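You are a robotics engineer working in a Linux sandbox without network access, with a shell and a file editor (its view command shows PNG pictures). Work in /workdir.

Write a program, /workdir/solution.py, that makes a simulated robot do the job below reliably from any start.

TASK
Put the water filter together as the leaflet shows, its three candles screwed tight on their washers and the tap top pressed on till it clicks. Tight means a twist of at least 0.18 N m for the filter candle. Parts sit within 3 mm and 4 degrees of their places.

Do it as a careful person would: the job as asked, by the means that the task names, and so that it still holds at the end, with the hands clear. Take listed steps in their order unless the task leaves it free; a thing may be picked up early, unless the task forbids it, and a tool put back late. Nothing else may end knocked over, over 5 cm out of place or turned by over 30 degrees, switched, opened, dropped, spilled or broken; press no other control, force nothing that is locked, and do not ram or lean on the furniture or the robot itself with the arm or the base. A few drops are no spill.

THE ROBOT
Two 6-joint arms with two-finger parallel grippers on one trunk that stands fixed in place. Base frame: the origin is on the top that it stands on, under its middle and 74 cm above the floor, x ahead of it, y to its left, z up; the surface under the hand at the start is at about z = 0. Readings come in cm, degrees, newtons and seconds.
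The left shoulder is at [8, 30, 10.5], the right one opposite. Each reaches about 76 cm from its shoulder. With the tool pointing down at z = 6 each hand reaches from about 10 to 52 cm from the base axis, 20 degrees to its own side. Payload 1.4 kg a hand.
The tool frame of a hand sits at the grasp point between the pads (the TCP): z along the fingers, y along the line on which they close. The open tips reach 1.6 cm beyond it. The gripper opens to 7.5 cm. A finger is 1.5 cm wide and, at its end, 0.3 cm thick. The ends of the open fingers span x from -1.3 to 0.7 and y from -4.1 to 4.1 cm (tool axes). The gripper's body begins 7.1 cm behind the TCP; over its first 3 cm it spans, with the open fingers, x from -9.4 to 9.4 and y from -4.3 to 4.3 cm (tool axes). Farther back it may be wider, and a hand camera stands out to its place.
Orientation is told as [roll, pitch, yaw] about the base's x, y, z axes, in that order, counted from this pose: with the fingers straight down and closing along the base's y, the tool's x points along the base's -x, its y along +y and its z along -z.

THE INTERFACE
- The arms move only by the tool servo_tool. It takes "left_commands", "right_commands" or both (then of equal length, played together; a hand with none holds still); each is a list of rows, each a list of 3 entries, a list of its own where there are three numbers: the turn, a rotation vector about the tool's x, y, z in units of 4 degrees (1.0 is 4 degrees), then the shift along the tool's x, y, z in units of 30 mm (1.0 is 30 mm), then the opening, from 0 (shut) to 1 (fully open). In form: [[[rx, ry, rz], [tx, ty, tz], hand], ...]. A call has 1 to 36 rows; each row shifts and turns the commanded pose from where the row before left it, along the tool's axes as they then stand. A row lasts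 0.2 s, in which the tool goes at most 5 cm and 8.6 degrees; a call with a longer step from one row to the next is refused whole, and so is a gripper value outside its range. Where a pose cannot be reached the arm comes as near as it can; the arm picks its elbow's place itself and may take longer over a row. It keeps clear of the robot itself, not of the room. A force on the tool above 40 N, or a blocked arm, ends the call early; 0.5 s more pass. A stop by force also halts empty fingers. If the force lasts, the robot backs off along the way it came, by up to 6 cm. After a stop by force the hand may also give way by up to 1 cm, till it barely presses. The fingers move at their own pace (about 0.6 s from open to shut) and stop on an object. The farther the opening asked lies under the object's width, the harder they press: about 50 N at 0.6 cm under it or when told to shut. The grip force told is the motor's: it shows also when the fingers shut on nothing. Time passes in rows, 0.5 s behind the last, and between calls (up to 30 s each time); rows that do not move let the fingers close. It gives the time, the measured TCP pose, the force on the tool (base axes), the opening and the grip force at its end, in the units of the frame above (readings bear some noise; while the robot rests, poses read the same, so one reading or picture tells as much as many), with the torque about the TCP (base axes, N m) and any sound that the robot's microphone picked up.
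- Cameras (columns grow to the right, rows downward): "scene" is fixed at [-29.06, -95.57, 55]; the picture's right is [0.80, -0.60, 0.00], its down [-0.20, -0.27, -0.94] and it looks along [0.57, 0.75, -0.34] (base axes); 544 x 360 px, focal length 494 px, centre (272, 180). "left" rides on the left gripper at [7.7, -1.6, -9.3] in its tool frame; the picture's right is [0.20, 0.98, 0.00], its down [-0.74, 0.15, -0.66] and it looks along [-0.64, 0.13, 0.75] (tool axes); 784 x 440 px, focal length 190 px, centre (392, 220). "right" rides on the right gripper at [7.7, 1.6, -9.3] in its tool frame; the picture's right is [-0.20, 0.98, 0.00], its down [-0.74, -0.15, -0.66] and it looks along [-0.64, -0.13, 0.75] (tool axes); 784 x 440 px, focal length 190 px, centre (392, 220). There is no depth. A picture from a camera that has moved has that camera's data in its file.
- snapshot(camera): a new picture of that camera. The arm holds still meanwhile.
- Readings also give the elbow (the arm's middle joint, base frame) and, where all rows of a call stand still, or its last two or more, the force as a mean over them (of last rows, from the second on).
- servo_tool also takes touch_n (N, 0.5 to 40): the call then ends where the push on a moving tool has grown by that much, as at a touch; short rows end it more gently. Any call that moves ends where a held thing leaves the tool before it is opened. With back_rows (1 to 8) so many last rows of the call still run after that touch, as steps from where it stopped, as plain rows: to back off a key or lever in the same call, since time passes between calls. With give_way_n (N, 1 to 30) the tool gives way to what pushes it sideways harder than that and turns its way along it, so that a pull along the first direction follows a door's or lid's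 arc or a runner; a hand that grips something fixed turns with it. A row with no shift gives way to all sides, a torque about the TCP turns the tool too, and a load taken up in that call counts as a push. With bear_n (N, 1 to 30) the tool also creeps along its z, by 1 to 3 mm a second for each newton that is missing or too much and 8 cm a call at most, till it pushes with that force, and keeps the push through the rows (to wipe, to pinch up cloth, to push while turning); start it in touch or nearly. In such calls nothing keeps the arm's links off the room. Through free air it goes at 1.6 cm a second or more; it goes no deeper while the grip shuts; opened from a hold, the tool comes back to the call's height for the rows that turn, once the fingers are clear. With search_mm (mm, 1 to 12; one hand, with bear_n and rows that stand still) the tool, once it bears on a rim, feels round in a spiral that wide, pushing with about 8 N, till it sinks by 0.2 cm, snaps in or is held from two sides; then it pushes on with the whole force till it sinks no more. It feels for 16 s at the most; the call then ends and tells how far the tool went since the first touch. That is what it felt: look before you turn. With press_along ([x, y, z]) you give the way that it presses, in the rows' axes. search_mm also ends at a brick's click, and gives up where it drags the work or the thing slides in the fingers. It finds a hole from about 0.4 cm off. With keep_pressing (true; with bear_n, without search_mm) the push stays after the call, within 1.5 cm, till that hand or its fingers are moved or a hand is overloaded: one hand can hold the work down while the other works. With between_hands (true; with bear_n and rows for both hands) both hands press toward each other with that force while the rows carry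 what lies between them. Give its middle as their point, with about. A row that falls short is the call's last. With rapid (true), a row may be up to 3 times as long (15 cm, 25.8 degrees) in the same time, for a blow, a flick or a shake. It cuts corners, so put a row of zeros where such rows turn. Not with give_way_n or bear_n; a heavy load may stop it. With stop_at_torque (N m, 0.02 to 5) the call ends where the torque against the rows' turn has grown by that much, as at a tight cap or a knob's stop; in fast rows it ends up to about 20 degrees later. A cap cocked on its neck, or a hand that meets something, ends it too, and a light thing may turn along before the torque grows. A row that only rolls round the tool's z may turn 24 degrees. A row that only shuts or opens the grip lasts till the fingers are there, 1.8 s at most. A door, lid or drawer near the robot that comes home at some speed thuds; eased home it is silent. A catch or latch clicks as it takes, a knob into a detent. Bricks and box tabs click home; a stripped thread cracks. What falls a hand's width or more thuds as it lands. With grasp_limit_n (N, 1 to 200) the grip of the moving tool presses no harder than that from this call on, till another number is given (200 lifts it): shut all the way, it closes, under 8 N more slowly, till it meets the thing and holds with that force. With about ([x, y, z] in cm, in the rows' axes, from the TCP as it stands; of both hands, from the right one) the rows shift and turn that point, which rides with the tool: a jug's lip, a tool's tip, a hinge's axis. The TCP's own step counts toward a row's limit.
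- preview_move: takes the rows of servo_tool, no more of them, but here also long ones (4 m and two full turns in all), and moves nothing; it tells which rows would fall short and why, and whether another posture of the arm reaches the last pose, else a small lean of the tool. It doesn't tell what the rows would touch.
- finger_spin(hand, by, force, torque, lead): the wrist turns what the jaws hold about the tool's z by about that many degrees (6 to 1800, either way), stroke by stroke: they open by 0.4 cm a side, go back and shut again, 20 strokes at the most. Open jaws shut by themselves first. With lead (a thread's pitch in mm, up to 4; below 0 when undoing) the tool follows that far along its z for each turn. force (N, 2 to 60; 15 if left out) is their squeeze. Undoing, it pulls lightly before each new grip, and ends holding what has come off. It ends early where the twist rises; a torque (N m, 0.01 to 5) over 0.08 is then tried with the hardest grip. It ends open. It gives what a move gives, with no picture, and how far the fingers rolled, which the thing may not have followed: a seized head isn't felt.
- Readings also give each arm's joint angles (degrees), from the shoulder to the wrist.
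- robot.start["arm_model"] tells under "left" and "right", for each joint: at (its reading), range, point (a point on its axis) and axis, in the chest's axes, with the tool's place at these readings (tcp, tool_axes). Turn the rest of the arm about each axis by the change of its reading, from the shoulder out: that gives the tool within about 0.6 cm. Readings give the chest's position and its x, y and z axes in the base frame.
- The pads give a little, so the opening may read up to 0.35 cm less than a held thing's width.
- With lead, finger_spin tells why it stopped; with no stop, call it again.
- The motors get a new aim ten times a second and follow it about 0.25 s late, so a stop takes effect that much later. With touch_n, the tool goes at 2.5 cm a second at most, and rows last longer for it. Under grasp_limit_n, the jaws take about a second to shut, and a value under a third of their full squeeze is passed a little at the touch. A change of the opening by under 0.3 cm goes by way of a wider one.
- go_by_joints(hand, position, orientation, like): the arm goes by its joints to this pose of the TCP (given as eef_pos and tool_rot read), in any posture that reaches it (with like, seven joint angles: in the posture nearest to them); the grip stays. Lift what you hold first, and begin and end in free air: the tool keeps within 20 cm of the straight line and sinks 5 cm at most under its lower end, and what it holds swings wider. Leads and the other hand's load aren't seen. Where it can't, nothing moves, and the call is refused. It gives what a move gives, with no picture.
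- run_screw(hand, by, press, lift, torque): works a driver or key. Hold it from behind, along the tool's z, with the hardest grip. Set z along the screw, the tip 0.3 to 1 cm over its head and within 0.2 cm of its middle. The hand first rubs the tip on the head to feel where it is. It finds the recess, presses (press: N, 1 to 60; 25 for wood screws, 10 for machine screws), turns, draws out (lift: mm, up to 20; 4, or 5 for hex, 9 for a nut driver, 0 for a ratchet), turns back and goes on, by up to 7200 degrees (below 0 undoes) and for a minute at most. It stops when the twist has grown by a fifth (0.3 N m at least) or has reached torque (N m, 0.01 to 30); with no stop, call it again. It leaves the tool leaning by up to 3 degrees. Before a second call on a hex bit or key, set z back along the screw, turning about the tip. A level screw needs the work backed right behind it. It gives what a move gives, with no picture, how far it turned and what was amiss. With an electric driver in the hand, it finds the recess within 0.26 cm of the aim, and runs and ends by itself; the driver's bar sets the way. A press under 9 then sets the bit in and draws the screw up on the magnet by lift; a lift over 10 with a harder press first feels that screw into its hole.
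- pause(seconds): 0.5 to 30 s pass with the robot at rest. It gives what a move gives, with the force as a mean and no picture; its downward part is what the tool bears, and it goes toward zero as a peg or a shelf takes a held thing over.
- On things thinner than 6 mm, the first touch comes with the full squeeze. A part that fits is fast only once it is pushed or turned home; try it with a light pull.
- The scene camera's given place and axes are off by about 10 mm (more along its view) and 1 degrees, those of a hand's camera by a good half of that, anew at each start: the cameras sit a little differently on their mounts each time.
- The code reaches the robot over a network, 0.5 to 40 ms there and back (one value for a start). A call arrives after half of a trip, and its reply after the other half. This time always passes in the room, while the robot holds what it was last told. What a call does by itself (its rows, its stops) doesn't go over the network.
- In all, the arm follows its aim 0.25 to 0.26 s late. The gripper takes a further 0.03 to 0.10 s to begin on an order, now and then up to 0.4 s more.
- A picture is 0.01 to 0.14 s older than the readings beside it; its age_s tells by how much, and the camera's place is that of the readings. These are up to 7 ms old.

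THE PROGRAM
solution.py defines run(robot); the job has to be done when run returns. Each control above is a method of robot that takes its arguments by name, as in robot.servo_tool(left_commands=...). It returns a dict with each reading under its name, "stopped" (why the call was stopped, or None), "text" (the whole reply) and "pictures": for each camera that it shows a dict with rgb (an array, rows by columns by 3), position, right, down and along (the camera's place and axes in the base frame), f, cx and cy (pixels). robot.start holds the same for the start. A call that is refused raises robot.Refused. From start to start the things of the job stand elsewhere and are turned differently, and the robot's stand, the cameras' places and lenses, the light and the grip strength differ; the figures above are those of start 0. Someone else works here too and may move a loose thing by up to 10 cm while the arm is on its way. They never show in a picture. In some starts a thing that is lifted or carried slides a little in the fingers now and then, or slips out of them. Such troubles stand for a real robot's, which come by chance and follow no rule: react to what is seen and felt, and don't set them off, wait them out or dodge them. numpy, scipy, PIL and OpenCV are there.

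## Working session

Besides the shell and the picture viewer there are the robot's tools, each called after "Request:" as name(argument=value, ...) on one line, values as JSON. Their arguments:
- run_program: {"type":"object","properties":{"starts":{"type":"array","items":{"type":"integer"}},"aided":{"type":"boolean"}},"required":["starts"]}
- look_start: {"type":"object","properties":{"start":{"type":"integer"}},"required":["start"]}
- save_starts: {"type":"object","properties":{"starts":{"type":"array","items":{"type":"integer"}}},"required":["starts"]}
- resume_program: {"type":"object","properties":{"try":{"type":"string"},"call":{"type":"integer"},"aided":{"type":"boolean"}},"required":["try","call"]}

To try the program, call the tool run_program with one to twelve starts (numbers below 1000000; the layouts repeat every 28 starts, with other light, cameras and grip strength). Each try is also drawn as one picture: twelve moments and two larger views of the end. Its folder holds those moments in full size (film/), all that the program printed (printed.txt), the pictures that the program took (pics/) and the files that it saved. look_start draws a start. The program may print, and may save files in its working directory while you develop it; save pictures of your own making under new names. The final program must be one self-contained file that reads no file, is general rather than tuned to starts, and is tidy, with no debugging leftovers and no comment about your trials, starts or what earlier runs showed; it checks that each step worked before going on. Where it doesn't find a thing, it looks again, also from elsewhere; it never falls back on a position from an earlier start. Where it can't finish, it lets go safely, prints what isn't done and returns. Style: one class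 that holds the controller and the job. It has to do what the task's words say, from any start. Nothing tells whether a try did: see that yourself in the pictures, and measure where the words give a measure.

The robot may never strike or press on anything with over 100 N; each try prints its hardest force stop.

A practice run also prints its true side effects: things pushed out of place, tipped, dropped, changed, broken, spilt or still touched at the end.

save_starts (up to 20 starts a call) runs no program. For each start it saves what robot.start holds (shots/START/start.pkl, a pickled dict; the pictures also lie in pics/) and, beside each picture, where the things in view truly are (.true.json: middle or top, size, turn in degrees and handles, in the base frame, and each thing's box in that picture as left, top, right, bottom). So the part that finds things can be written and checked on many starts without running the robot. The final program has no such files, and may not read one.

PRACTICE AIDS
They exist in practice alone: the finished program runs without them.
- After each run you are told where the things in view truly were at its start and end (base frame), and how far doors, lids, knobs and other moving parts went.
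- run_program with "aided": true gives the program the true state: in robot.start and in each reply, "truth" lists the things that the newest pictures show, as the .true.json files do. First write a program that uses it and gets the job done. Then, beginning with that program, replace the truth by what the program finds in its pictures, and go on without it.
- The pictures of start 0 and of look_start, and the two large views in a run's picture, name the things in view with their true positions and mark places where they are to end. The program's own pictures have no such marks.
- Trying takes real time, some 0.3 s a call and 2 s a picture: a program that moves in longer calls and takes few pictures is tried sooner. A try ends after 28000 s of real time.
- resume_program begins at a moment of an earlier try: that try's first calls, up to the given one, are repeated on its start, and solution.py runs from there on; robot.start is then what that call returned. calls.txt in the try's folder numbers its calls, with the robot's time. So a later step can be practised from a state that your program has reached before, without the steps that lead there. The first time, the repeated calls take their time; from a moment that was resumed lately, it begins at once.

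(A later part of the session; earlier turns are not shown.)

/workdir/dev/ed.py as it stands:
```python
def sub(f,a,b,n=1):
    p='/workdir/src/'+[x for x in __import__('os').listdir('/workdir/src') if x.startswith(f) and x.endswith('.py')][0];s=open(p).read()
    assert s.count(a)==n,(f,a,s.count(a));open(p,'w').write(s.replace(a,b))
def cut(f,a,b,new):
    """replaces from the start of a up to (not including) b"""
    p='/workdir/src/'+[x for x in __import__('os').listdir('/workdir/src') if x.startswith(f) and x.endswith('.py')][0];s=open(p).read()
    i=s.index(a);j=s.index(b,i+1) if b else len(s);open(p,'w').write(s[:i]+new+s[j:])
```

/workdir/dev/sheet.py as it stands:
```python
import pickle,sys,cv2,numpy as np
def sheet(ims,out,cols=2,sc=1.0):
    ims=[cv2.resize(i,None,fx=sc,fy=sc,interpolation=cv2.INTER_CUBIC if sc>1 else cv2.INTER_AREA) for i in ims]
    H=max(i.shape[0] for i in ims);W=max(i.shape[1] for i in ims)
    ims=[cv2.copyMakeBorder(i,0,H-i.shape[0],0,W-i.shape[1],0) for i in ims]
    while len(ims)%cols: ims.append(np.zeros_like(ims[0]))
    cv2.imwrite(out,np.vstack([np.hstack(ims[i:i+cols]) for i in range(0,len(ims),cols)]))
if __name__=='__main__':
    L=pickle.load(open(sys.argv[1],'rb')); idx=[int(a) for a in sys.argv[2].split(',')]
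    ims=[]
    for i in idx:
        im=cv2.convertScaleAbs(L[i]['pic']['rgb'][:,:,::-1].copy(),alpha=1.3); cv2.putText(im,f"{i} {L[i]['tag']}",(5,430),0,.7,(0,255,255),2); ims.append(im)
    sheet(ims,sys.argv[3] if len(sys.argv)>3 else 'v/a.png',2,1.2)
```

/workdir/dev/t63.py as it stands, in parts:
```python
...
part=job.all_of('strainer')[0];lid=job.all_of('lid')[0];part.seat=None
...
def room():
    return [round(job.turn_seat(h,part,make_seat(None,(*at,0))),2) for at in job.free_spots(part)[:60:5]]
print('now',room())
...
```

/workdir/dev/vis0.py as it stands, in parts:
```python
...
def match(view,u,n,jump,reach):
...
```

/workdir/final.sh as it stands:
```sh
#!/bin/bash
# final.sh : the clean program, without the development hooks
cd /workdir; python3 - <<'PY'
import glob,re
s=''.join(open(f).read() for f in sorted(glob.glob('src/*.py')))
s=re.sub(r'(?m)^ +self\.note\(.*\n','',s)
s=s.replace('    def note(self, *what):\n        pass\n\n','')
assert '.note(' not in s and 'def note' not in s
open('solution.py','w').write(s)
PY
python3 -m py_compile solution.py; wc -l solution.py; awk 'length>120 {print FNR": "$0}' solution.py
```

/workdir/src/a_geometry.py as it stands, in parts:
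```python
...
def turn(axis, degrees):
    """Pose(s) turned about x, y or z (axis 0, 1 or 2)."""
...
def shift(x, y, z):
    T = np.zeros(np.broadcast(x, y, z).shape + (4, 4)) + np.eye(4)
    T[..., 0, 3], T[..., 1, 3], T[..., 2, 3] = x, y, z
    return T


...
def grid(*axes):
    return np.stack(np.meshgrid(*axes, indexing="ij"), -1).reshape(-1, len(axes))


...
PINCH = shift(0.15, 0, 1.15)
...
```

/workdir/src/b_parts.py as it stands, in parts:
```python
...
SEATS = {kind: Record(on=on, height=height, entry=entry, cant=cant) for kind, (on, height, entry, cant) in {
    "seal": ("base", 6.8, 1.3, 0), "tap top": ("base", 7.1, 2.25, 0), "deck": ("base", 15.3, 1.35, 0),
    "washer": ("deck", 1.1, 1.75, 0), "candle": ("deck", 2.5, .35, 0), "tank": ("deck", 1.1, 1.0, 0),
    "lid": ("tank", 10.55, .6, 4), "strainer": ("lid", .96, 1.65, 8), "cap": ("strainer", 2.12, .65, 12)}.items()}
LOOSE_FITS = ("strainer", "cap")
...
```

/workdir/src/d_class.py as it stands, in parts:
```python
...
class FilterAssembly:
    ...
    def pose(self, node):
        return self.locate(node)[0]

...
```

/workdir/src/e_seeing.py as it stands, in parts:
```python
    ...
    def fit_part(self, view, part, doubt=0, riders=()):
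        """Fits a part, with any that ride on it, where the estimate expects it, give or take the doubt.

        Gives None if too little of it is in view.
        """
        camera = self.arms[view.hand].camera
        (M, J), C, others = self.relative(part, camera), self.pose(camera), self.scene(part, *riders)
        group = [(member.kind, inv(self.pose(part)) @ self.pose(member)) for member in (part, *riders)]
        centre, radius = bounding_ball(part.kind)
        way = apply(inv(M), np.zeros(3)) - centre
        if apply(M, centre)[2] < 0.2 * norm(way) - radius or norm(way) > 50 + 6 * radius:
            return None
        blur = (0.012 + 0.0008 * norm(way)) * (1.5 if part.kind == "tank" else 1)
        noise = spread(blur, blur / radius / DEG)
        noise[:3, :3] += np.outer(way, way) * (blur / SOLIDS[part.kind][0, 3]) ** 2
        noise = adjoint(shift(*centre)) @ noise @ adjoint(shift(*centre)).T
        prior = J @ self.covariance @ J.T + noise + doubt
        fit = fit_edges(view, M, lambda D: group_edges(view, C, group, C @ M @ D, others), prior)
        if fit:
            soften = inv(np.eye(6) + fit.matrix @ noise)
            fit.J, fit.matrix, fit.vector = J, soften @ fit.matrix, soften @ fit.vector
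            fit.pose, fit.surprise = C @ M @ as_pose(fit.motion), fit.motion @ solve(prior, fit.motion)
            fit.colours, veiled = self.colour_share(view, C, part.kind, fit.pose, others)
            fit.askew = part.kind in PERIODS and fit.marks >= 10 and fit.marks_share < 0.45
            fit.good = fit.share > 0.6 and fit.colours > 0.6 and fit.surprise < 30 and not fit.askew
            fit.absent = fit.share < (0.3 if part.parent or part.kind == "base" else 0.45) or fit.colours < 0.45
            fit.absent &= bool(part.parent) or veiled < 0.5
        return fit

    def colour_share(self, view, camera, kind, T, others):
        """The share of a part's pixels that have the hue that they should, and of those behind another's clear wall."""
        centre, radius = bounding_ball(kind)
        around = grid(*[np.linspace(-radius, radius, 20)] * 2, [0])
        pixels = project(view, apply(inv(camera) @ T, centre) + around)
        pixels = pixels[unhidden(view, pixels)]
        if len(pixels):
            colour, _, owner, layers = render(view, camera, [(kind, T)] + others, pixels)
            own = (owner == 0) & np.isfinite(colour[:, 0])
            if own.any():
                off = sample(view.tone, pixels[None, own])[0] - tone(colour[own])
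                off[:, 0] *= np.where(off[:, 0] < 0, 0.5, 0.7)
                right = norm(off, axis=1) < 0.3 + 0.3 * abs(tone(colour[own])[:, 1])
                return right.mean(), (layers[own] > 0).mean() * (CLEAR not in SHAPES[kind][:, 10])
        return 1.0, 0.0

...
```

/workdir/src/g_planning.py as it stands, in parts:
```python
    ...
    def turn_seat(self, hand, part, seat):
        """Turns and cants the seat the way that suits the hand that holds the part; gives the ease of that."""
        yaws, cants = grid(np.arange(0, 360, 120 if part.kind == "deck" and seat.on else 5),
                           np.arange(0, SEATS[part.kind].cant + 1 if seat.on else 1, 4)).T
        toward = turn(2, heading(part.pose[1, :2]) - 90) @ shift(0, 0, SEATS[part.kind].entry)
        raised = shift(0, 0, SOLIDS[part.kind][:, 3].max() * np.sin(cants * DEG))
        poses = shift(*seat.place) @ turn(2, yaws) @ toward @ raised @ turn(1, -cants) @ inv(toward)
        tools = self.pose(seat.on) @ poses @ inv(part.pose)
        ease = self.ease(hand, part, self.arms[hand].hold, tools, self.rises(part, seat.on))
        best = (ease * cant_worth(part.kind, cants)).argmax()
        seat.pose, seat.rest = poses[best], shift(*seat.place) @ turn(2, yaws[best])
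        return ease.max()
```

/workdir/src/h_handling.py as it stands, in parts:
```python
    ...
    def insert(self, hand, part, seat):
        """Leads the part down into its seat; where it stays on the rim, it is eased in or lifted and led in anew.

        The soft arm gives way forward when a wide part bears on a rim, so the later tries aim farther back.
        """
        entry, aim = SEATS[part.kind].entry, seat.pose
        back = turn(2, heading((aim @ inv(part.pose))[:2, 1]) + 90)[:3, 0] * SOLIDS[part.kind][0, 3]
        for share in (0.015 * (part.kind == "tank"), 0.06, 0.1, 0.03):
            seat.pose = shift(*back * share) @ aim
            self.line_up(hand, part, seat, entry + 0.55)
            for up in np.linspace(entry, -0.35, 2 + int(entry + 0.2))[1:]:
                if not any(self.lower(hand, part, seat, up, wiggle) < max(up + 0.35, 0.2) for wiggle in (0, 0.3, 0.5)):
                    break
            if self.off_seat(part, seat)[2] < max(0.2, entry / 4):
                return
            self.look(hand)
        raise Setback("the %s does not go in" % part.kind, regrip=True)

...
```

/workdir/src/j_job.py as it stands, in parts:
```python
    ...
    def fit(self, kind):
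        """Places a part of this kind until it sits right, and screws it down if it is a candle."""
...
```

View /workdir/v/a.png

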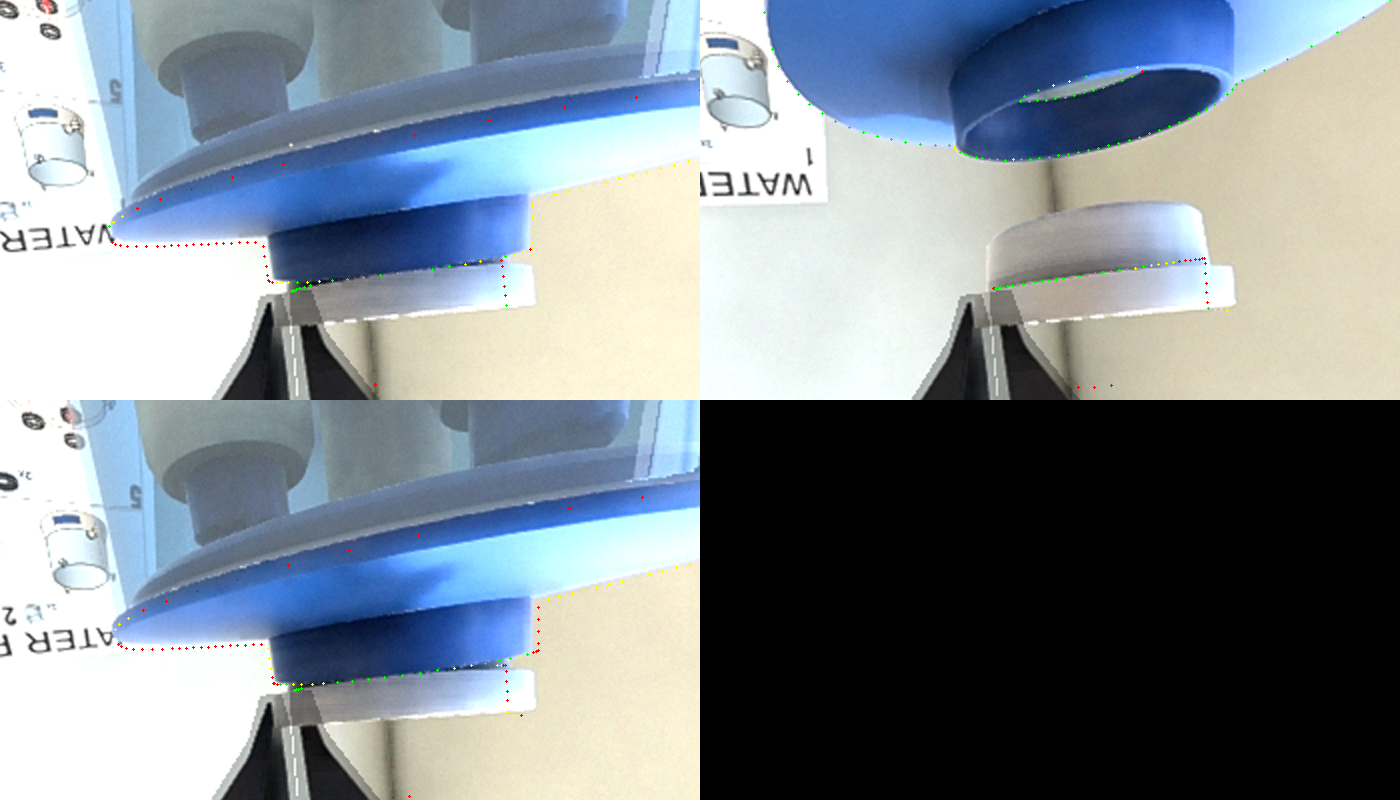

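```bash
cd /workdir && cat src/c_vision.py | sed -n 95,291p; sed -n 1,58p src/b_parts.py | grep -n -i -A4 strainer
```

```text
    """Points and tangents of the rims and sides that may show as edges from the eye."""
    nr, nz = band_normals(bands)
    joined = np.r_[False, abs(bands[:-1, [0, 1, 2, 8, 9]] - bands[1:, [0, 1, 2, 6, 7]]).sum(1) < 1e-9, False]
    points, tangents = [], []
    for i, band in enumerate(bands):
        origin, axis, (r0, z0, r1, z1) = band[:3], band[3:6], band[6:10]
        ez = (eye - origin) @ axis
        u = eye - origin - ez * axis
        er = norm(u) + 1e-9
        u = u / er
        v = axis[[1, 2, 0]] * u[[2, 0, 1]] - axis[[2, 0, 1]] * u[[1, 2, 0]]
        step, length = 0.02 * np.hypot(er, ez - z0), np.hypot(r1 - r0, z1 - z0)
        cosine = (nr[i] * r0 - nz[i] * (ez - z0)) / (nr[i] * er + 1e-12)
        if length > 0.4 and abs(cosine) < 1 and nr[i] > 0:
            count = int(min(max(length / step, 2), 14))
            s = (np.arange(count)[:, None] + 0.5) / count
            for side in (-1, 1):
                w = cosine * u + side * np.sqrt(1 - cosine ** 2) * v
                points.append(origin + w * (r0 + s * (r1 - r0)) + axis * (z0 + s * (z1 - z0)))
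                tangents.append(np.tile((w * (r1 - r0) + axis * (z1 - z0)) / length, (count, 1)))
        for r, z, shared in [(r0, z0, joined[i])] + [(r1, z1, False)] * (not joined[i + 1]):
            if r < 0.05:
                continue
            count = int(min(max(6.3 * r / step, 12), 64))
            a = (np.arange(count)[:, None] + 0.5) * 2 * np.pi / count
            if shared:
                this, last = (nr[k] * (er * np.cos(a[:, 0]) - r) + nz[k] * (ez - z) > 0 for k in (i, i - 1))
                a = a[(this != last) | (this & (bands[i - 1, 10] != band[10]))]
            points.append(origin + axis * z + r * (np.cos(a) * u + np.sin(a) * v))
            tangents.append(np.cos(a) * v - np.sin(a) * u)
    return np.vstack(points), np.vstack(tangents)


def expected_edges(view, camera, kind, T, others):
    """The part's visible edge points, with their normals and the jumps of tone across them."""
    eye, M = camera[:3, 3], inv(camera) @ T
    points, tangents = outline(SHAPES[kind], apply(inv(T), eye))
    seen = apply(M, points)
    keep = (seen[:, 2] > 2) & unhidden(view, project(view, seen))
    if keep.sum() < 8:
        return None
    points, seen, pixels = points[keep], seen[keep], project(view, seen[keep])
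    normals = unit(project(view, seen + 0.01 * tangents[keep] @ M[:3, :3].T) - pixels) @ [[0, 1], [-1, 0]]
    probes = pixels[:, None] + np.array([-1.5, -0.02, 0.02, 1.5])[:, None] * normals[:, None]
    colour, depth, _, layers = render(view, camera, [(kind, T)] + others, probes.reshape(-1, 2))
    tones = tone(colour).reshape(-1, 4, 3)
    before, size, after = norm(np.diff(tones, axis=1), axis=2).T
    layers, far = layers.reshape(-1, 4)[:, 1:3], norm(seen, axis=1) > 24
    keep = (size > 0.09) & (depth.reshape(-1, 4)[:, 1:3].max(1) > norm(seen, axis=1) - 0.1)
    beyond = (colour == COLOURS[WALL]).all(1).reshape(-1, 4)[:, 1:3]
    if kind == "tank":
        # From close by, its sides shine and show only against the table.
        keep &= far | (np.ptp(layers, axis=1) < 2) | ~beyond.any(1)
    else:
        # A clear wall bends the view of what is close behind it.
        keep &= (before + after < 0.4 * size) & (far | (layers.min(1) == 0))
    # Beyond the bare table there may be anything: a window, a leaflet, an arm. The picture tells what.
    beyond &= kind != "tank"
    beside = sample(view.tone, pixels[:, None] + np.array([[-4], [4]]) * normals[:, None])
    beyond &= norm(beside - tones[:, 1:3], axis=2) > 0.1
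    jumps = np.diff(np.where(beyond[..., None], beside, tones[:, 1:3]), axis=1)[:, 0]
    keep &= ~beyond.any(1) | (norm(jumps, axis=1) > 0.17)
    return Record(points=points[keep], normals=normals[keep], jumps=jumps[keep]) if keep.sum() >= 8 else None


def group_edges(view, camera, group, T, others):
    """Like expected_edges, for parts that sit together at these poses in the frame T."""
    scene, found = [(kind, T @ pose) for kind, pose in group], []
    for i, (_, pose) in enumerate(group):
        edges = expected_edges(view, camera, *scene[i], scene[:i] + scene[i + 1:] + others)
        found += [(apply(pose, edges.points), edges.normals, edges.jumps)] if edges else []
    return Record(**dict(zip(("points", "normals", "jumps"), map(np.vstack, zip(*found))))) if found else None


def pixel_motions(view, M, points):
    """Pixels of points in the frame M, and how they move with a small motion of that frame."""
    seen = apply(M, points)
    slopes = (M[:2, :3] - (seen[:, :2] / seen[:, 2:])[:, :, None] * M[2, :3]) * view.focal / seen[:, 2, None, None]
    return project(view, seen), np.concatenate([slopes, np.cross(points[:, None], slopes)], -1)


def edge_strength(view, pixels, normals, jumps, half=1.2):
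    """How much of each expected jump the picture shows at each of that edge's trial pixels."""
    step = sample(view.tone, pixels + half * normals[:, None]) - sample(view.tone, pixels - half * normals[:, None])
    size = norm(jumps, axis=1)[:, None]
    along = (step @ jumps[:, :, None])[..., 0] / size
    return (along - 0.35 * np.sqrt(np.maximum(np.einsum("ijk,ijk->ij", step, step) - along ** 2, 0))) / size


def edge_offsets(view, pixels, edges, reach):
    """How far along its normal each edge really lies, and whether it was found."""
    trials, normals = np.arange(-reach, reach + 0.1, 0.5), edges.normals[:, None]
    strength = edge_strength(view, pixels[:, None] + trials[:, None] * normals, edges.normals, edges.jumps)
    best = (strength * (1 - 0.4 * (trials / reach) ** 2)).argmax(1)
    found = (strength[np.arange(len(best)), best] > 0.2) & (best > 0) & (best < len(trials) - 1)
    offsets, window = trials[best], np.arange(-2, 2.1, 0.5)
    for _ in range(2):
        line = sample(view.rgb, pixels[:, None] + (offsets[:, None] + window)[..., None] * normals)
        rise = (line[:, -2:] - line[:, :2]).sum(1)
        weights = np.maximum((np.diff(line, axis=1) * rise[:, None]).sum(-1), 0) ** 2 + 1e-6
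        offsets = offsets + np.clip(weights @ (window[1:] - 0.25) / weights.sum(1), -0.7, 0.7)
    return offsets, found


def coarse_motion(view, M, edges, prior):
    """The small motion, out of those that the prior allows, that best lays the edges on the picture."""
    few = np.linspace(0, len(edges.points) - 1, min(len(edges.points), 64)).astype(int)
    pixels, motions = pixel_motions(view, M, edges.points[few])
    normals, root = edges.normals[few], np.linalg.cholesky(prior + 1e-12 * np.eye(6))
    _, sizes, ways = np.linalg.svd((normals[:, None] @ motions)[:, 0] @ root / np.sqrt(len(few)), full_matrices=False)
    step = 1.0
    while np.prod(2 * (3 * sizes // step) + 1) > 5000:
        step *= 1.15
    trials = grid(*[np.arange(-(3 * s // step), 3 * s // step + 1) * step / max(s, 1e-6) for s in sizes])
    trials = trials[norm(trials, axis=1) < 3.5]
    moves = trials @ ways @ root.T
    strength = edge_strength(view, pixels[:, None] + (motions @ moves.T).swapaxes(1, 2), normals,
                             edges.jumps[few], 1.2 * step)
    return moves[(np.clip(strength, -0.1, 0.5).mean(0) - 0.004 * (trials ** 2).sum(1)).argmax()], step


def fit_edges(view, M, edges_at, prior):
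    """Fits a model, expected at the pose M in the camera, to the picture.

    Gives its small motion, the information that the picture holds on that (matrix and
    vector), the number of edge points and the share of them that agree, and the same two
    for the marks: those points that show how the model is turned about its z.
    """
    edges = edges_at(np.eye(4))
    if edges is None:
        return None
    motion, step = coarse_motion(view, M, edges, prior)
    for reach in (1.5 + 1.5 * round(step), 3, 2):
        if reach > 2 and motion.any():
            edges = edges_at(as_pose(motion))
            if edges is None:
                return None
        pixels, motions = pixel_motions(view, M @ as_pose(motion), edges.points)
        rows = (edges.normals[:, None] @ motions)[:, 0]
        offsets, found = edge_offsets(view, pixels, edges, reach)
        wanted, blur = offsets + rows @ motion, np.hypot(0.55, 0.025 * norm(rows[:, :3], axis=1))
        for _ in range(4):
            weights = found / (1 + ((wanted - rows @ motion) * 3 / reach) ** 2) / blur ** 2
            matrix, vector = rows.T @ (rows * weights[:, None]), rows.T @ (weights * wanted)
            motion = prior @ solve(np.eye(6) + matrix @ prior, vector)
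    agree = found & (abs(wanted - rows @ motion) < 1.6 * blur)
    marks = abs(rows[:, 5]) > 1.5 * norm(rows[:, :3], axis=1)
    return Record(motion=motion, matrix=matrix, vector=vector, count=len(rows), marks=marks.sum(),
                  misfit=np.where(found, np.minimum(abs(wanted - rows @ motion), 2), 2).mean(),
                  share=agree.sum() / (len(rows) + found.sum()) * 2,
                  marks_share=agree[marks].sum() / (marks.sum() + found[marks].sum() + 1e-9) * 2)


def explains_better(loose, plain, held):
    """Whether a fit that allows for a mishap is so much better than the plain one that there has been one."""
    if held and loose.count > 0.8 * plain.count and loose.misfit < plain.misfit - 0.22:
        return True
    least = max(min(0.7 + 0.025 * held * loose.surprise, 0.92), plain.share + (-0.03 if plain.surprise > 12 else 0.15))
    return loose.count > 0.6 * plain.count and loose.share > least


def best_turn(view, camera, kind, T, others):
    """The turn about its axis with which a part's off-centre features match the picture best."""
    support, fine = {0: 0}, np.arange(-5, 5.0)
    for yaw in range(0, PERIODS[kind], 10):
        M = inv(camera) @ T @ turn(2, yaw)
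        edges = expected_edges(view, camera, kind, camera @ M, others)
        if edges:
            rows = (edges.normals[:, None] @ pixel_motions(view, M, edges.points)[1])[:, 0]
            marks = abs(rows[:, 5]) > 1.5 * norm(rows[:, :3], axis=1)
            if marks.any():
                pixels = project(view, apply(M @ turn(2, fine), edges.points[marks])).swapaxes(0, 1)
                strength = edge_strength(view, pixels, edges.normals[marks], edges.jumps[marks], 2)
                support.update(zip(yaw + fine, (np.clip(strength, -0.1, 0.5) - 0.12).sum(0)))
    return max(support, key=support.get)


def finger_edges(view, mount, gap):
    """The dark outline of the fingers, for the camera at this mount."""
    pieces = finger_pieces(gap)
    corners = project(view, apply(inv(mount), pieces)).astype("f4")
    hulls = [cv2.convexHull(c, returnPoints=False)[:, 0] for c in corners]
    points, normals = [], []
    for piece, corner, hull in zip(pieces, corners, hulls):
        for a, b in zip(hull, np.roll(hull, -1)):
            normal = unit((corner[b] - corner[a])[::-1] * [1, -1])
            normal *= np.sign(normal @ (corner[a] - corner.mean(0)))
            count = int(norm(corner[b] - corner[a]) / 3) + 1
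            for point in piece[a] + (np.arange(count)[:, None] + 0.5) / count * (piece[b] - piece[a]):
                outside = project(view, apply(inv(mount), point)) + normal
                if point[2] > -4.3 and outside[1] < view.centre[1] + 56 and all(
                        cv2.pointPolygonTest(c[h], tuple(outside), False) < 0 for c, h in zip(corners, hulls)):
                    points.append(point)
                    normals.append(normal)
    if len(points) < 8:
        return None
    return Record(points=np.array(points), normals=np.array(normals), jumps=np.tile([0.4, 0, 0], (len(points), 1)))
46:    "strainer": lathe([(0, 0, WHITE), (3.3, 0), (3.3, 1.73), (3.99, 1.73), (3.99, 2.72), (3.15, 2.72, SHADE),
47-                       (3.15, .46), (0, .46)]),
48-    "tap top": lathe([(0, 0, BLUE), (1.44, 0), (1.49, .05), (1.49, 2.46), (1.34, 2.61), (.75, 2.61), (.75, 3),
49-                      (.6, 3.15), (0, 3.15)]),
50-    "washer": lathe([(.89, 0, BLACK), (1.8, 0), (1.8, .7), (.89, .7), (.89, 0)]),
```

```bash
cd /workdir && cat dev/slips.py | head -30; grep -H -E "MISHAP [a-z ]+ (left|right) " runs/0[3-5]*/notes.txt | python3 -c "
import sys,re,collections,numpy as np
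D=collections.defaultdict(list)
for l in sys.stdin:
    m=re.match(r'runs/(\S+)/notes.txt:(\d+) MISHAP (.+?) (left|right) (.*) -> (.*) \[(.*)\] \[(.*)\]',l)
    D[m[3]].append((m[1],m[2],m[5],m[6],np.array(m[7].split(),float),np.array(m[8].split(),float)))
for k,v in D.items():
    print(k,len(v),'z:',np.sort([round(x[4][2],1) for x in v]).tolist())
for k in D:
    for x in D[k]:
        if x[4][2]>.6 or k=='strainer': print(k,*x)
"
```

```text
import glob,pickle,re,sys,numpy as np
for d in sorted(glob.glob('runs/0*')):
    try: notes=open(d+'/notes.txt').read().split('\n');L=None
    except Exception: continue
    for l in notes:
        m=re.match(r'(\d+) SETBACK the (.*) has slipped out.*?(\[.*)',l)
        if m:
            n=int(m[1])
            try: L=L or pickle.load(open(d+'/log.pkl','rb'));r=L[n][2];h='left' if 'left_commands' in L[n][1] else 'right'
            except Exception: print(d[5:],n,m[2],'?');continue
            print(d[5:],n,m[2],np.round(r[h+'_eef_pos']),r.get('heard'),m[3].replace("'",'').replace('place, ','')[:50],'|',open(d+'/printed.txt').read().strip()[-30:].replace('\n',' '))
deck 22 z: [-1.0, -0.7, -0.6, -0.6, -0.6, -0.5, -0.5, -0.4, -0.4, -0.4, -0.2, 0.0, 0.0, -0.0, 0.0, -0.0, -0.0, 0.0, -0.0, 0.0, 0.0, -0.0]
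strainer 17 z: [-0.8, -0.8, -0.7, -0.6, -0.4, -0.4, -0.4, -0.2, -0.1, -0.1, -0.1, -0.1, -0.1, -0.1, 0.0, 1.6, 1.7]
candle 9 z: [-1.4, -0.9, -0.6, -0.6, -0.5, -0.5, -0.4, -0.3, 0.1]
tank 9 z: [-0.3, -0.3, -0.2, -0.2, -0.1, -0.1, -0.1, -0.1, -0.0]
tap top 4 z: [-0.4, -0.4, -0.0, 0.0]
lid 5 z: [-0.3, -0.1, -0.0, 0.0, 0.0]
strainer 034_start90 552 n42 sh0.71 col0.96 sur3 ok n44 sh0.86 col0.96 sur1 ok [ 0.15  0.07 -0.08] [ 1.3  0.3 -0.3]
strainer 036_start92 572 n69 sh0.84 col1.00 sur17 ok n69 sh0.85 col1.00 sur2 ok [ 0.17  0.17 -0.11] [ 3.4 -1.3 -0.2]
strainer 037_start602 550 n30 sh0.76 col1.00 sur5 ok n25 sh0.88 col1.00 sur2 ok [-0.38 -0.04 -0.12] [0.1 6.4 0.8]
strainer 037_start602 556 n8 sh0.67 col0.99 sur0 ok n8 sh0.71 col0.99 sur2 ok [ 0.12 -0.1   0.04] [-3.  -4.4  0.6]
strainer 038_start616 505 n45 sh0.73 col0.97 sur2 ok n44 sh0.92 col0.99 sur3 ok [ 0.19  0.05 -0.11] [ 1.8 -0.6 -0.6]
strainer 039_start624 551 n102 sh0.89 col1.00 sur13 ok n102 sh0.89 col1.00 sur5 ok [ 0.26 -0.16 -0.42] [-4.  -4.  -0.7]
strainer 039_start624 577 n30 sh0.75 col1.00 sur4 ok n28 sh0.82 col1.00 sur1 ok [-0.01  0.2  -0.09] [ 1.2 -0.8  0.7]
strainer 043_start617 516 n75 sh0.96 col0.89 sur23 ok n76 sh0.93 col0.89 sur1 ok [ 0.01 -0.08 -0.14] [-0.7 -0.6  0. ]
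strainer 049_start123 603 n49 sh0.59 col1.00 sur3 BAD n41 sh0.81 col1.00 sur10 ok [-0.83 -0.06 -0.4 ] [ 1.3 13.8  2.4]
strainer 049_start123 623 n26 sh0.65 col1.00 sur1 ok n21 sh0.98 col0.92 sur9 ok [-0.1  -0.03  1.55] [-0.4  2.3 -0. ]
strainer 049_start123 642 n14 sh0.60 col0.98 sur0 BAD n29 sh0.91 col0.82 sur2 ok [-0.09  0.05 -0.69] [ 0.3  2.  -0.1]
strainer 049_start123 650 n19 sh0.00 col0.88 sur0 BAD n36 sh0.83 col0.67 sur5 ok [ 0.22 -0.01 -0.83] [-1.  -1.9  1.1]
strainer 059_start127 518 n11 sh0.50 col1.00 sur4 BAD n30 sh0.95 col1.00 sur8 ok [-0.68 -0.02 -0.81] [ 0.  14.8 -0.6]
strainer 059_start127 522 n36 sh0.15 col1.00 sur4 BAD n25 sh0.89 col1.00 sur5 ok [-0.08  0.09  1.66] [1.9 1.6 0.1]
strainer 059_start127 528 n22 sh0.00 col0.93 sur0 BAD n28 sh0.73 col0.84 sur1 ok [-0.13  0.05 -0.18] [-0.4 -1.3  1. ]
strainer 059_start127 535 n25 sh0.00 col0.89 sur1 BAD n38 sh0.82 col0.78 sur3 ok [-0.19 -0.1  -0.37] [0.7 0.6 0.6]
strainer 059_start127 542 n32 sh0.21 col0.81 sur1 BAD n37 sh0.83 col0.68 sur3 ok [-0.06 -0.11 -0.56] [-0.   2.5 -0.1]
```

```bash
cd /workdir/dev && cat > _e.py <<'EOF'
from ed import *
sub('e','''            fit.good = fit.share > 0.6 and fit.colours > 0.6 and fit.surprise < 30 and not fit.askew
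''','''            possible = fit.surprise < 30 and not (isinstance(part.parent, str) and self.slid_in(part, fit.pose) > 0.6)
            fit.good = fit.share > 0.6 and fit.colours > 0.6 and possible and not fit.askew
''')
sub('e','''    def colour_share(self''','''    def slid_in(self, part, T):
        """How much deeper in the fingers than at first a held part would be at this pose; it can only slide out."""
        return ((inv(part.gripped) - inv(T) @ self.pose(part.parent)) @ PINCH)[2, 3]

    def colour_share(self''')
sub('h','''        The soft arm gives way forward when a wide part bears on a rim, so the later tries aim farther back.
''','''        The soft arm gives way forward when a wide part bears on a rim, so the later tries aim farther back.
        A part with much play drops in by itself, so with each try it may be let go higher up.
''')
sub('h','''        for share in (0.015 * (part.kind == "tank"), 0.06, 0.1, 0.03):
''','''        for count, share in enumerate((0.015 * (part.kind == "tank"), 0.06, 0.1, 0.03)):
''')
sub('h','''< max(0.2, entry / 4):
''','''< max(0.2, entry / 4) + count * entry / 6 * (part.kind in LOOSE_FITS):
''')
sub('g','''        """Turns and cants the seat the way that suits the hand that holds the part; gives the ease of that."""
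        yaws, cants = grid(np.arange(0, 360, 120 if part.kind == "deck" and seat.on else 5),
                           np.arange(0, SEATS[part.kind].cant + 1 if seat.on else 1, 4)).T
''','''        """Turns and cants the seat the way that suits the hand that holds the part; gives the ease of that.

        High up, the cant lets the hand lean more; on the table, less.
        """
        yaws, cants = grid(np.arange(0, 360, 120 if part.kind == "deck" and seat.on else 5),
                           np.arange(0, SEATS[part.kind].cant + 1, 4)).T
''')
sub('g','''@ raised @ turn(1, -cants) @ inv(toward)''','''@ raised @ turn(1, -cants if seat.on else cants) @ inv(toward)''')
EOF
python3 _e.py; cd ..; ./final.sh; sed -i 's/return \[round(job.turn_seat/return [round(float(job.turn_seat/; s/(\*at,0))),2)/(*at,0)))),2)/' dev/t63.py; python3 dev/t63.py | tail -52 | cut -c1-170
```

```text
2173 solution.py
1733:         poses = shift(*seat.place) @ turn(2, yaws) @ toward @ raised @ turn(1, -cants if seat.on else cants) @ inv(toward)
566 [ 49.02 -14.07   3.61] 52
571 [ 48.65 -14.31   6.71] 51
574 [36.85 -3.85 39.95] 61
576 [42.    1.76 35.6 ] 60
578 [42.48  2.   32.42] 62
585 [42.23  1.88 31.69] 63
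1 none None
-1 n19 sh0.59 col0.88 sur1 BAD (array([-0.16,  0.05, -0.05]), array([ 1.21,  4.06, -0.03]))
571 n33 sh0.73 col1.00 sur3 ok in hand [-0.04 -0.02  0.13] [ 0.3  1.2 -0.1] | to seat [ -1.13 -17.39 -24.52] cant 2.4 tool tilt 51
574 n64 sh0.67 col0.97 sur4 ok in hand [-0.02  0.01  0.15] [1.  0.4 0. ] | to seat [-7.2  -2.18  8.91] cant 8.5 tool tilt 61
576 n23 sh0.53 col0.90 sur0 BAD in hand [-0.02  0.01  0.15] [1.  0.4 0. ] | to seat [-0.03  0.13  4.49] cant 8.1 tool tilt 60
578 none in hand [-0.02  0.01  0.15] [1.  0.4 0. ] | to seat [0.51 0.14 1.29] cant 9.4 tool tilt 62
585 none in hand [-0.02  0.01  0.15] [1.  0.4 0. ] | to seat [0.3  0.2  0.65] cant 10.3 tool tilt 63
587 none in hand [-0.02  0.01  0.15] [1.  0.4 0. ] | to seat [0.15 0.11 0.87] cant 8.5 tool tilt 61
594 none in hand [-0.02  0.01  0.15] [1.  0.4 0. ] | to seat [ 0.33 -0.05  0.62] cant 10.5 tool tilt 63
596 n10 sh0.57 col0.56 sur0 BAD in hand [-0.02  0.01  0.15] [1.  0.4 0. ] | to seat [ 0.31 -0.07  1.56] cant 9.9 tool tilt 62
604 none in hand [-0.02  0.01  0.15] [1.  0.4 0. ] | to seat [0.32 0.01 0.58] cant 11.0 tool tilt 63
606 none in hand [-0.02  0.01  0.15] [1.  0.4 0. ] | to seat [0.17 0.09 1.26] cant 9.9 tool tilt 62
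613 n16 sh0.46 col0.56 sur1 BAD in hand [-0.02  0.01  0.15] [1.  0.4 0. ] | to seat [0.31 0.07 0.66] cant 11.0 tool tilt 63
615 n23 sh0.36 col0.89 sur1 BAD in hand [-0.02  0.01  0.15] [1.  0.4 0. ] | to seat [ 0.33 -0.04  4.82] cant 11.2 tool tilt 63
617 n14 sh0.70 col0.99 sur1 ok in hand [-0.05  0.01  0.14] [1.1 0.6 0.1] | to seat [-3.13 -0.84  6.31] cant 10.7 tool tilt 63
619 n32 sh0.86 col0.78 sur3 ok in hand [-0.16  0.11  0.18] [3.5 1.2 0.6] | to seat [ 0.04 -0.23  2.37] cant 7.3 tool tilt 60
621 none in hand [-0.16  0.11  0.18] [3.5 1.2 0.6] | to seat [ 0.21 -0.01  1.07] cant 7.7 tool tilt 61
625 n13 sh0.82 col0.65 sur0 ok in hand [-0.17  0.11  0.19] [3.6 1.3 0.7] | to seat [ 0.17 -0.03  0.52] cant 9.7 tool tilt 63
627 none in hand [-0.17  0.11  0.19] [3.6 1.3 0.7] | to seat [-0.15 -0.11  0.4 ] cant 7.2 tool tilt 60
632 n8 sh0.33 col0.69 sur0 BAD in hand [-0.17  0.11  0.19] [3.6 1.3 0.7] | to seat [0.12 0.02 0.55] cant 9.7 tool tilt 63
634 n13 sh0.18 col0.61 sur5 BAD in hand [-0.17  0.11  0.19] [3.6 1.3 0.7] | to seat [-0.15 -0.04  0.4 ] cant 7.4 tool tilt 60
640 n14 sh0.83 col0.69 sur1 ok in hand [-0.19  0.12  0.19] [3.9 1.3 0.8] | to seat [ 0.09 -0.09  0.49] cant 9.6 tool tilt 63
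642 none in hand [-0.19  0.12  0.19] [3.9 1.3 0.8] | to seat [-0.11 -0.16  0.4 ] cant 7.3 tool tilt 60
649 n16 sh0.81 col0.69 sur1 ok in hand [-0.21  0.14  0.2 ] [4.2 1.4 0.9] | to seat [ 0.17 -0.17  0.39] cant 8.2 tool tilt 61
651 n27 sh0.67 col0.91 sur6 ok in hand [-0.22  0.19  0.33] [ 4.8 -0.3  1.2] | to seat [-1.19 -0.34  4.36] cant 9.8 tool tilt 61
653 none in hand [-0.22  0.19  0.33] [ 4.8 -0.3  1.2] | to seat [-4.65 -1.03  5.89] cant 9.2 tool tilt 61
655 n36 sh0.72 col0.83 sur1 ok in hand [-0.22  0.19  0.33] [ 5.  -0.1  1.2] | to seat [-0.23  0.09  2.49] cant 7.5 tool tilt 59
657 none in hand [-0.22  0.19  0.33] [ 5.  -0.1  1.2] | to seat [0.24 0.21 1.2 ] cant 8.8 tool tilt 60
665 n20 sh0.40 col0.71 sur3 BAD in hand [-0.22  0.19  0.33] [ 5.  -0.1  1.2] | to seat [ 0.13 -0.02  0.32] cant 9.5 tool tilt 61
667 n18 sh0.19 col0.71 sur2 BAD in hand [-0.22  0.19  0.33] [ 5.  -0.1  1.2] | to seat [0.04 0.02 0.33] cant 7.5 tool tilt 59
672 n15 sh0.67 col0.75 sur4 ok in hand [-0.22  0.19  0.31] [4.9 0.4 1.1] | to seat [ 0.17 -0.12  0.4 ] cant 9.5 tool tilt 62
674 n17 sh0.30 col0.67 sur3 BAD in hand [-0.22  0.19  0.31] [4.9 0.4 1.1] | to seat [-0.02 -0.26  0.34] cant 7.3 tool tilt 60
679 n15 sh0.67 col0.69 sur5 ok in hand [-0.22  0.19  0.29] [4.9 0.7 1. ] | to seat [ 0.13 -0.2   0.39] cant 9.5 tool tilt 62
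681 n14 sh0.21 col0.62 sur2 BAD in hand [-0.22  0.19  0.29] [4.9 0.7 1. ] | to seat [ 0.01 -0.23  0.4 ] cant 6.7 tool tilt 59
686 n13 sh0.50 col0.72 sur4 BAD in hand [-0.22  0.19  0.29] [4.9 0.7 1. ] | to seat [ 0.21 -0.17  0.39] cant 9.2 tool tilt 62
688 n29 sh0.95 col0.78 sur5 ok in hand [-0.68  0.24  0.23] [ 6.  13.3  0.4] | to seat [-2.83 -1.05  2.57] cant 9.6 tool tilt 75
690 n11 sh0.00 col1.00 sur0 BAD in hand [-0.68  0.24  0.23] [ 6.  13.3  0.4] | to seat [-6.41 -2.14  3.05] cant 9.6 tool tilt 75
now [0.38, 0.38, -1.0, -1.0, -1.0, 0.38, 0.38, -1.0, -1.0, 0.38, -1.0, -1.0]
0 0 [1.76, 1.76, -1.0, -1.0, 1.76, -1.0, 1.66, -1.0, -1.0, -1.0, 1.73, -1.0]
0 4 [1.73, 1.73, -1.0, -1.0, 1.73, -1.0, 1.64, -1.0, -1.0, -1.0, 1.69, 1.6]
0 8 [1.48, 1.48, -1.0, -1.0, -1.0, 1.48, -1.0, -1.0, -1.0, 1.43, 1.47, 1.39]
0 -4 [1.79, 1.79, -1.0, -1.0, -1.0, -1.0, -1.0, -1.0, 1.79, -1.0, 1.77, 1.79]
0 -8 [1.82, 1.82, 1.82, -1.0, -1.0, -1.0, -1.0, -1.0, 1.82, -1.0, -1.0, 1.82]
0.5 0 [1.76, 1.76, -1.0, -1.0, -1.0, -1.0, 1.67, -1.0, -1.0, -1.0, 1.72, 1.64]
1 0 [1.76, 1.76, -1.0, -1.0, -1.0, 1.76, -1.0, -1.0, -1.0, 1.68, 1.72, -1.0]
1.4 0 [1.76, 1.76, -1.0, -1.0, -1.0, 1.76, 1.76, -1.0, -1.0, 1.68, 1.72, -1.0]
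```

```bash
cd /workdir && python3 - <<'EOF'
import re
p='src/g_planning.py';s=open(p).read()
s=s.replace('''        poses = shift(*seat.place) @ turn(2, yaws) @ toward @ raised @ turn(1, -cants if seat.on else cants) @ inv(toward)
''','''        canted = toward @ raised @ turn(1, -cants if seat.on else cants) @ inv(toward)
        poses = shift(*seat.place) @ turn(2, yaws) @ canted
''');open(p,'w').write(s)
import cv2,sys
sys.path.insert(0,'dev')
from sheet import sheet
ims=[cv2.imread(f)[130:430,480:1080] for f in ('runs/059_start127/o0512.jpg','runs/059_start127/o0518.jpg','runs/059_start127/o0520.jpg','runs/049_start123/o0603.jpg')]
sheet(ims,'v/a.png',2,1.3)
EOF
./final.sh; sed -n 1,94p src/c_vision.py | grep -n -A32 "^def render"; sed -n 1,22p src/b_parts.py
```

```text
2174 solution.py
63:def render(view, camera, scene, pixels):
64-    """At each pixel: the colour, the depth, the scene's nearest entry (-1: none) and the clear walls before it."""
65-    eye, rays = camera[:3, 3], rays_through(view, camera, pixels)
66-    depth = -eye[2] / np.minimum(rays[:, 2], -1e-3)
67-    cells = (eye + depth[:, None] * rays)[None, :, 1::-1] - TABLE[0, 0, ::-1]
68-    arms = sample(view.arms, pixels[None].round())[0]
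69-    paint = np.where((rays[:, 2] < -0.1) & (sample(view.table, cells)[0] > 0.5) & (arms == FAR), WOOD, WALL)
70-    depth, owner, panes = np.minimum(depth, arms), np.full(len(rays), -1), []
71-    for number, (kind, T) in enumerate(scene):
72-        centre, radius = bounding_ball(kind)
73-        way = apply(T, centre) - eye
74-        i = np.flatnonzero((way @ way - np.maximum(rays @ way, 0) ** 2) < radius ** 2)
75-        if not len(i):
76-            continue
77-        bands = SHAPES[kind]
78-        t, clear = band_hits(bands, apply(inv(T), eye), rays[i] @ T[:3, :3]), bands[:, 10] == CLEAR
79-        if clear.any():
80-            panes.append((number, i, t[:, :, clear]))
81-        t = np.where(clear, np.inf, t.min(0))
82-        nearer = t.min(1) < depth[i]
83-        i, t = i[nearer], t[nearer]
84-        depth[i], paint[i], owner[i] = t.min(1), bands[t.argmin(1), 10], number
85-    layers = np.zeros(len(rays))
86-    for number, i, t in panes:
87-        crossed = (t < depth[i, None]).sum((0, 2))
88-        layers[i] += crossed
89-        owner[i[(crossed > 0) & (owner[i] < 0)]] = number
90-    through = TRANSMISSION ** layers[:, None]
91-    return through * COLOURS[paint] + (1 - through) * COLOURS[CLEAR], depth, owner, layers
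92-
93-
94-def outline(bands, eye):


# ---------------------------------------------------------------- the parts

WOOD, WALL, WHITE, BLUE, RED, BLACK, GREY, CREAM, SHADE, VAGUE, CLEAR = range(11)
COLOURS = np.array([(130, 108, 86), (125, 126, 118), (185, 183, 177), (50, 85, 150), (170, 40, 35), (35, 35, 37),
                    (85, 85, 88), (175, 165, 143), (105, 105, 103), [np.nan] * 3, (24, 62, 165)])
TRANSMISSION = np.array([0.66, 0.79, 0.88])


def lathe(profile, at=(0, 0, 0), axis=(0, 0, 1)):
    """Cone bands (origin, axis, r0, z0, r1, z1, colour) through points (r, z[, colour from here on])."""
    bands, colour = [], None
    for a, b in zip(profile, profile[1:]):
        colour = a[2] if len(a) > 2 else colour
        bands.append([*at, *axis, *a[:2], *b[:2], colour])
    return np.array(bands, float)


def three(radius):
    return [turn(2, a)[:3, 0] * radius for a in (0, 120, 240)]
```

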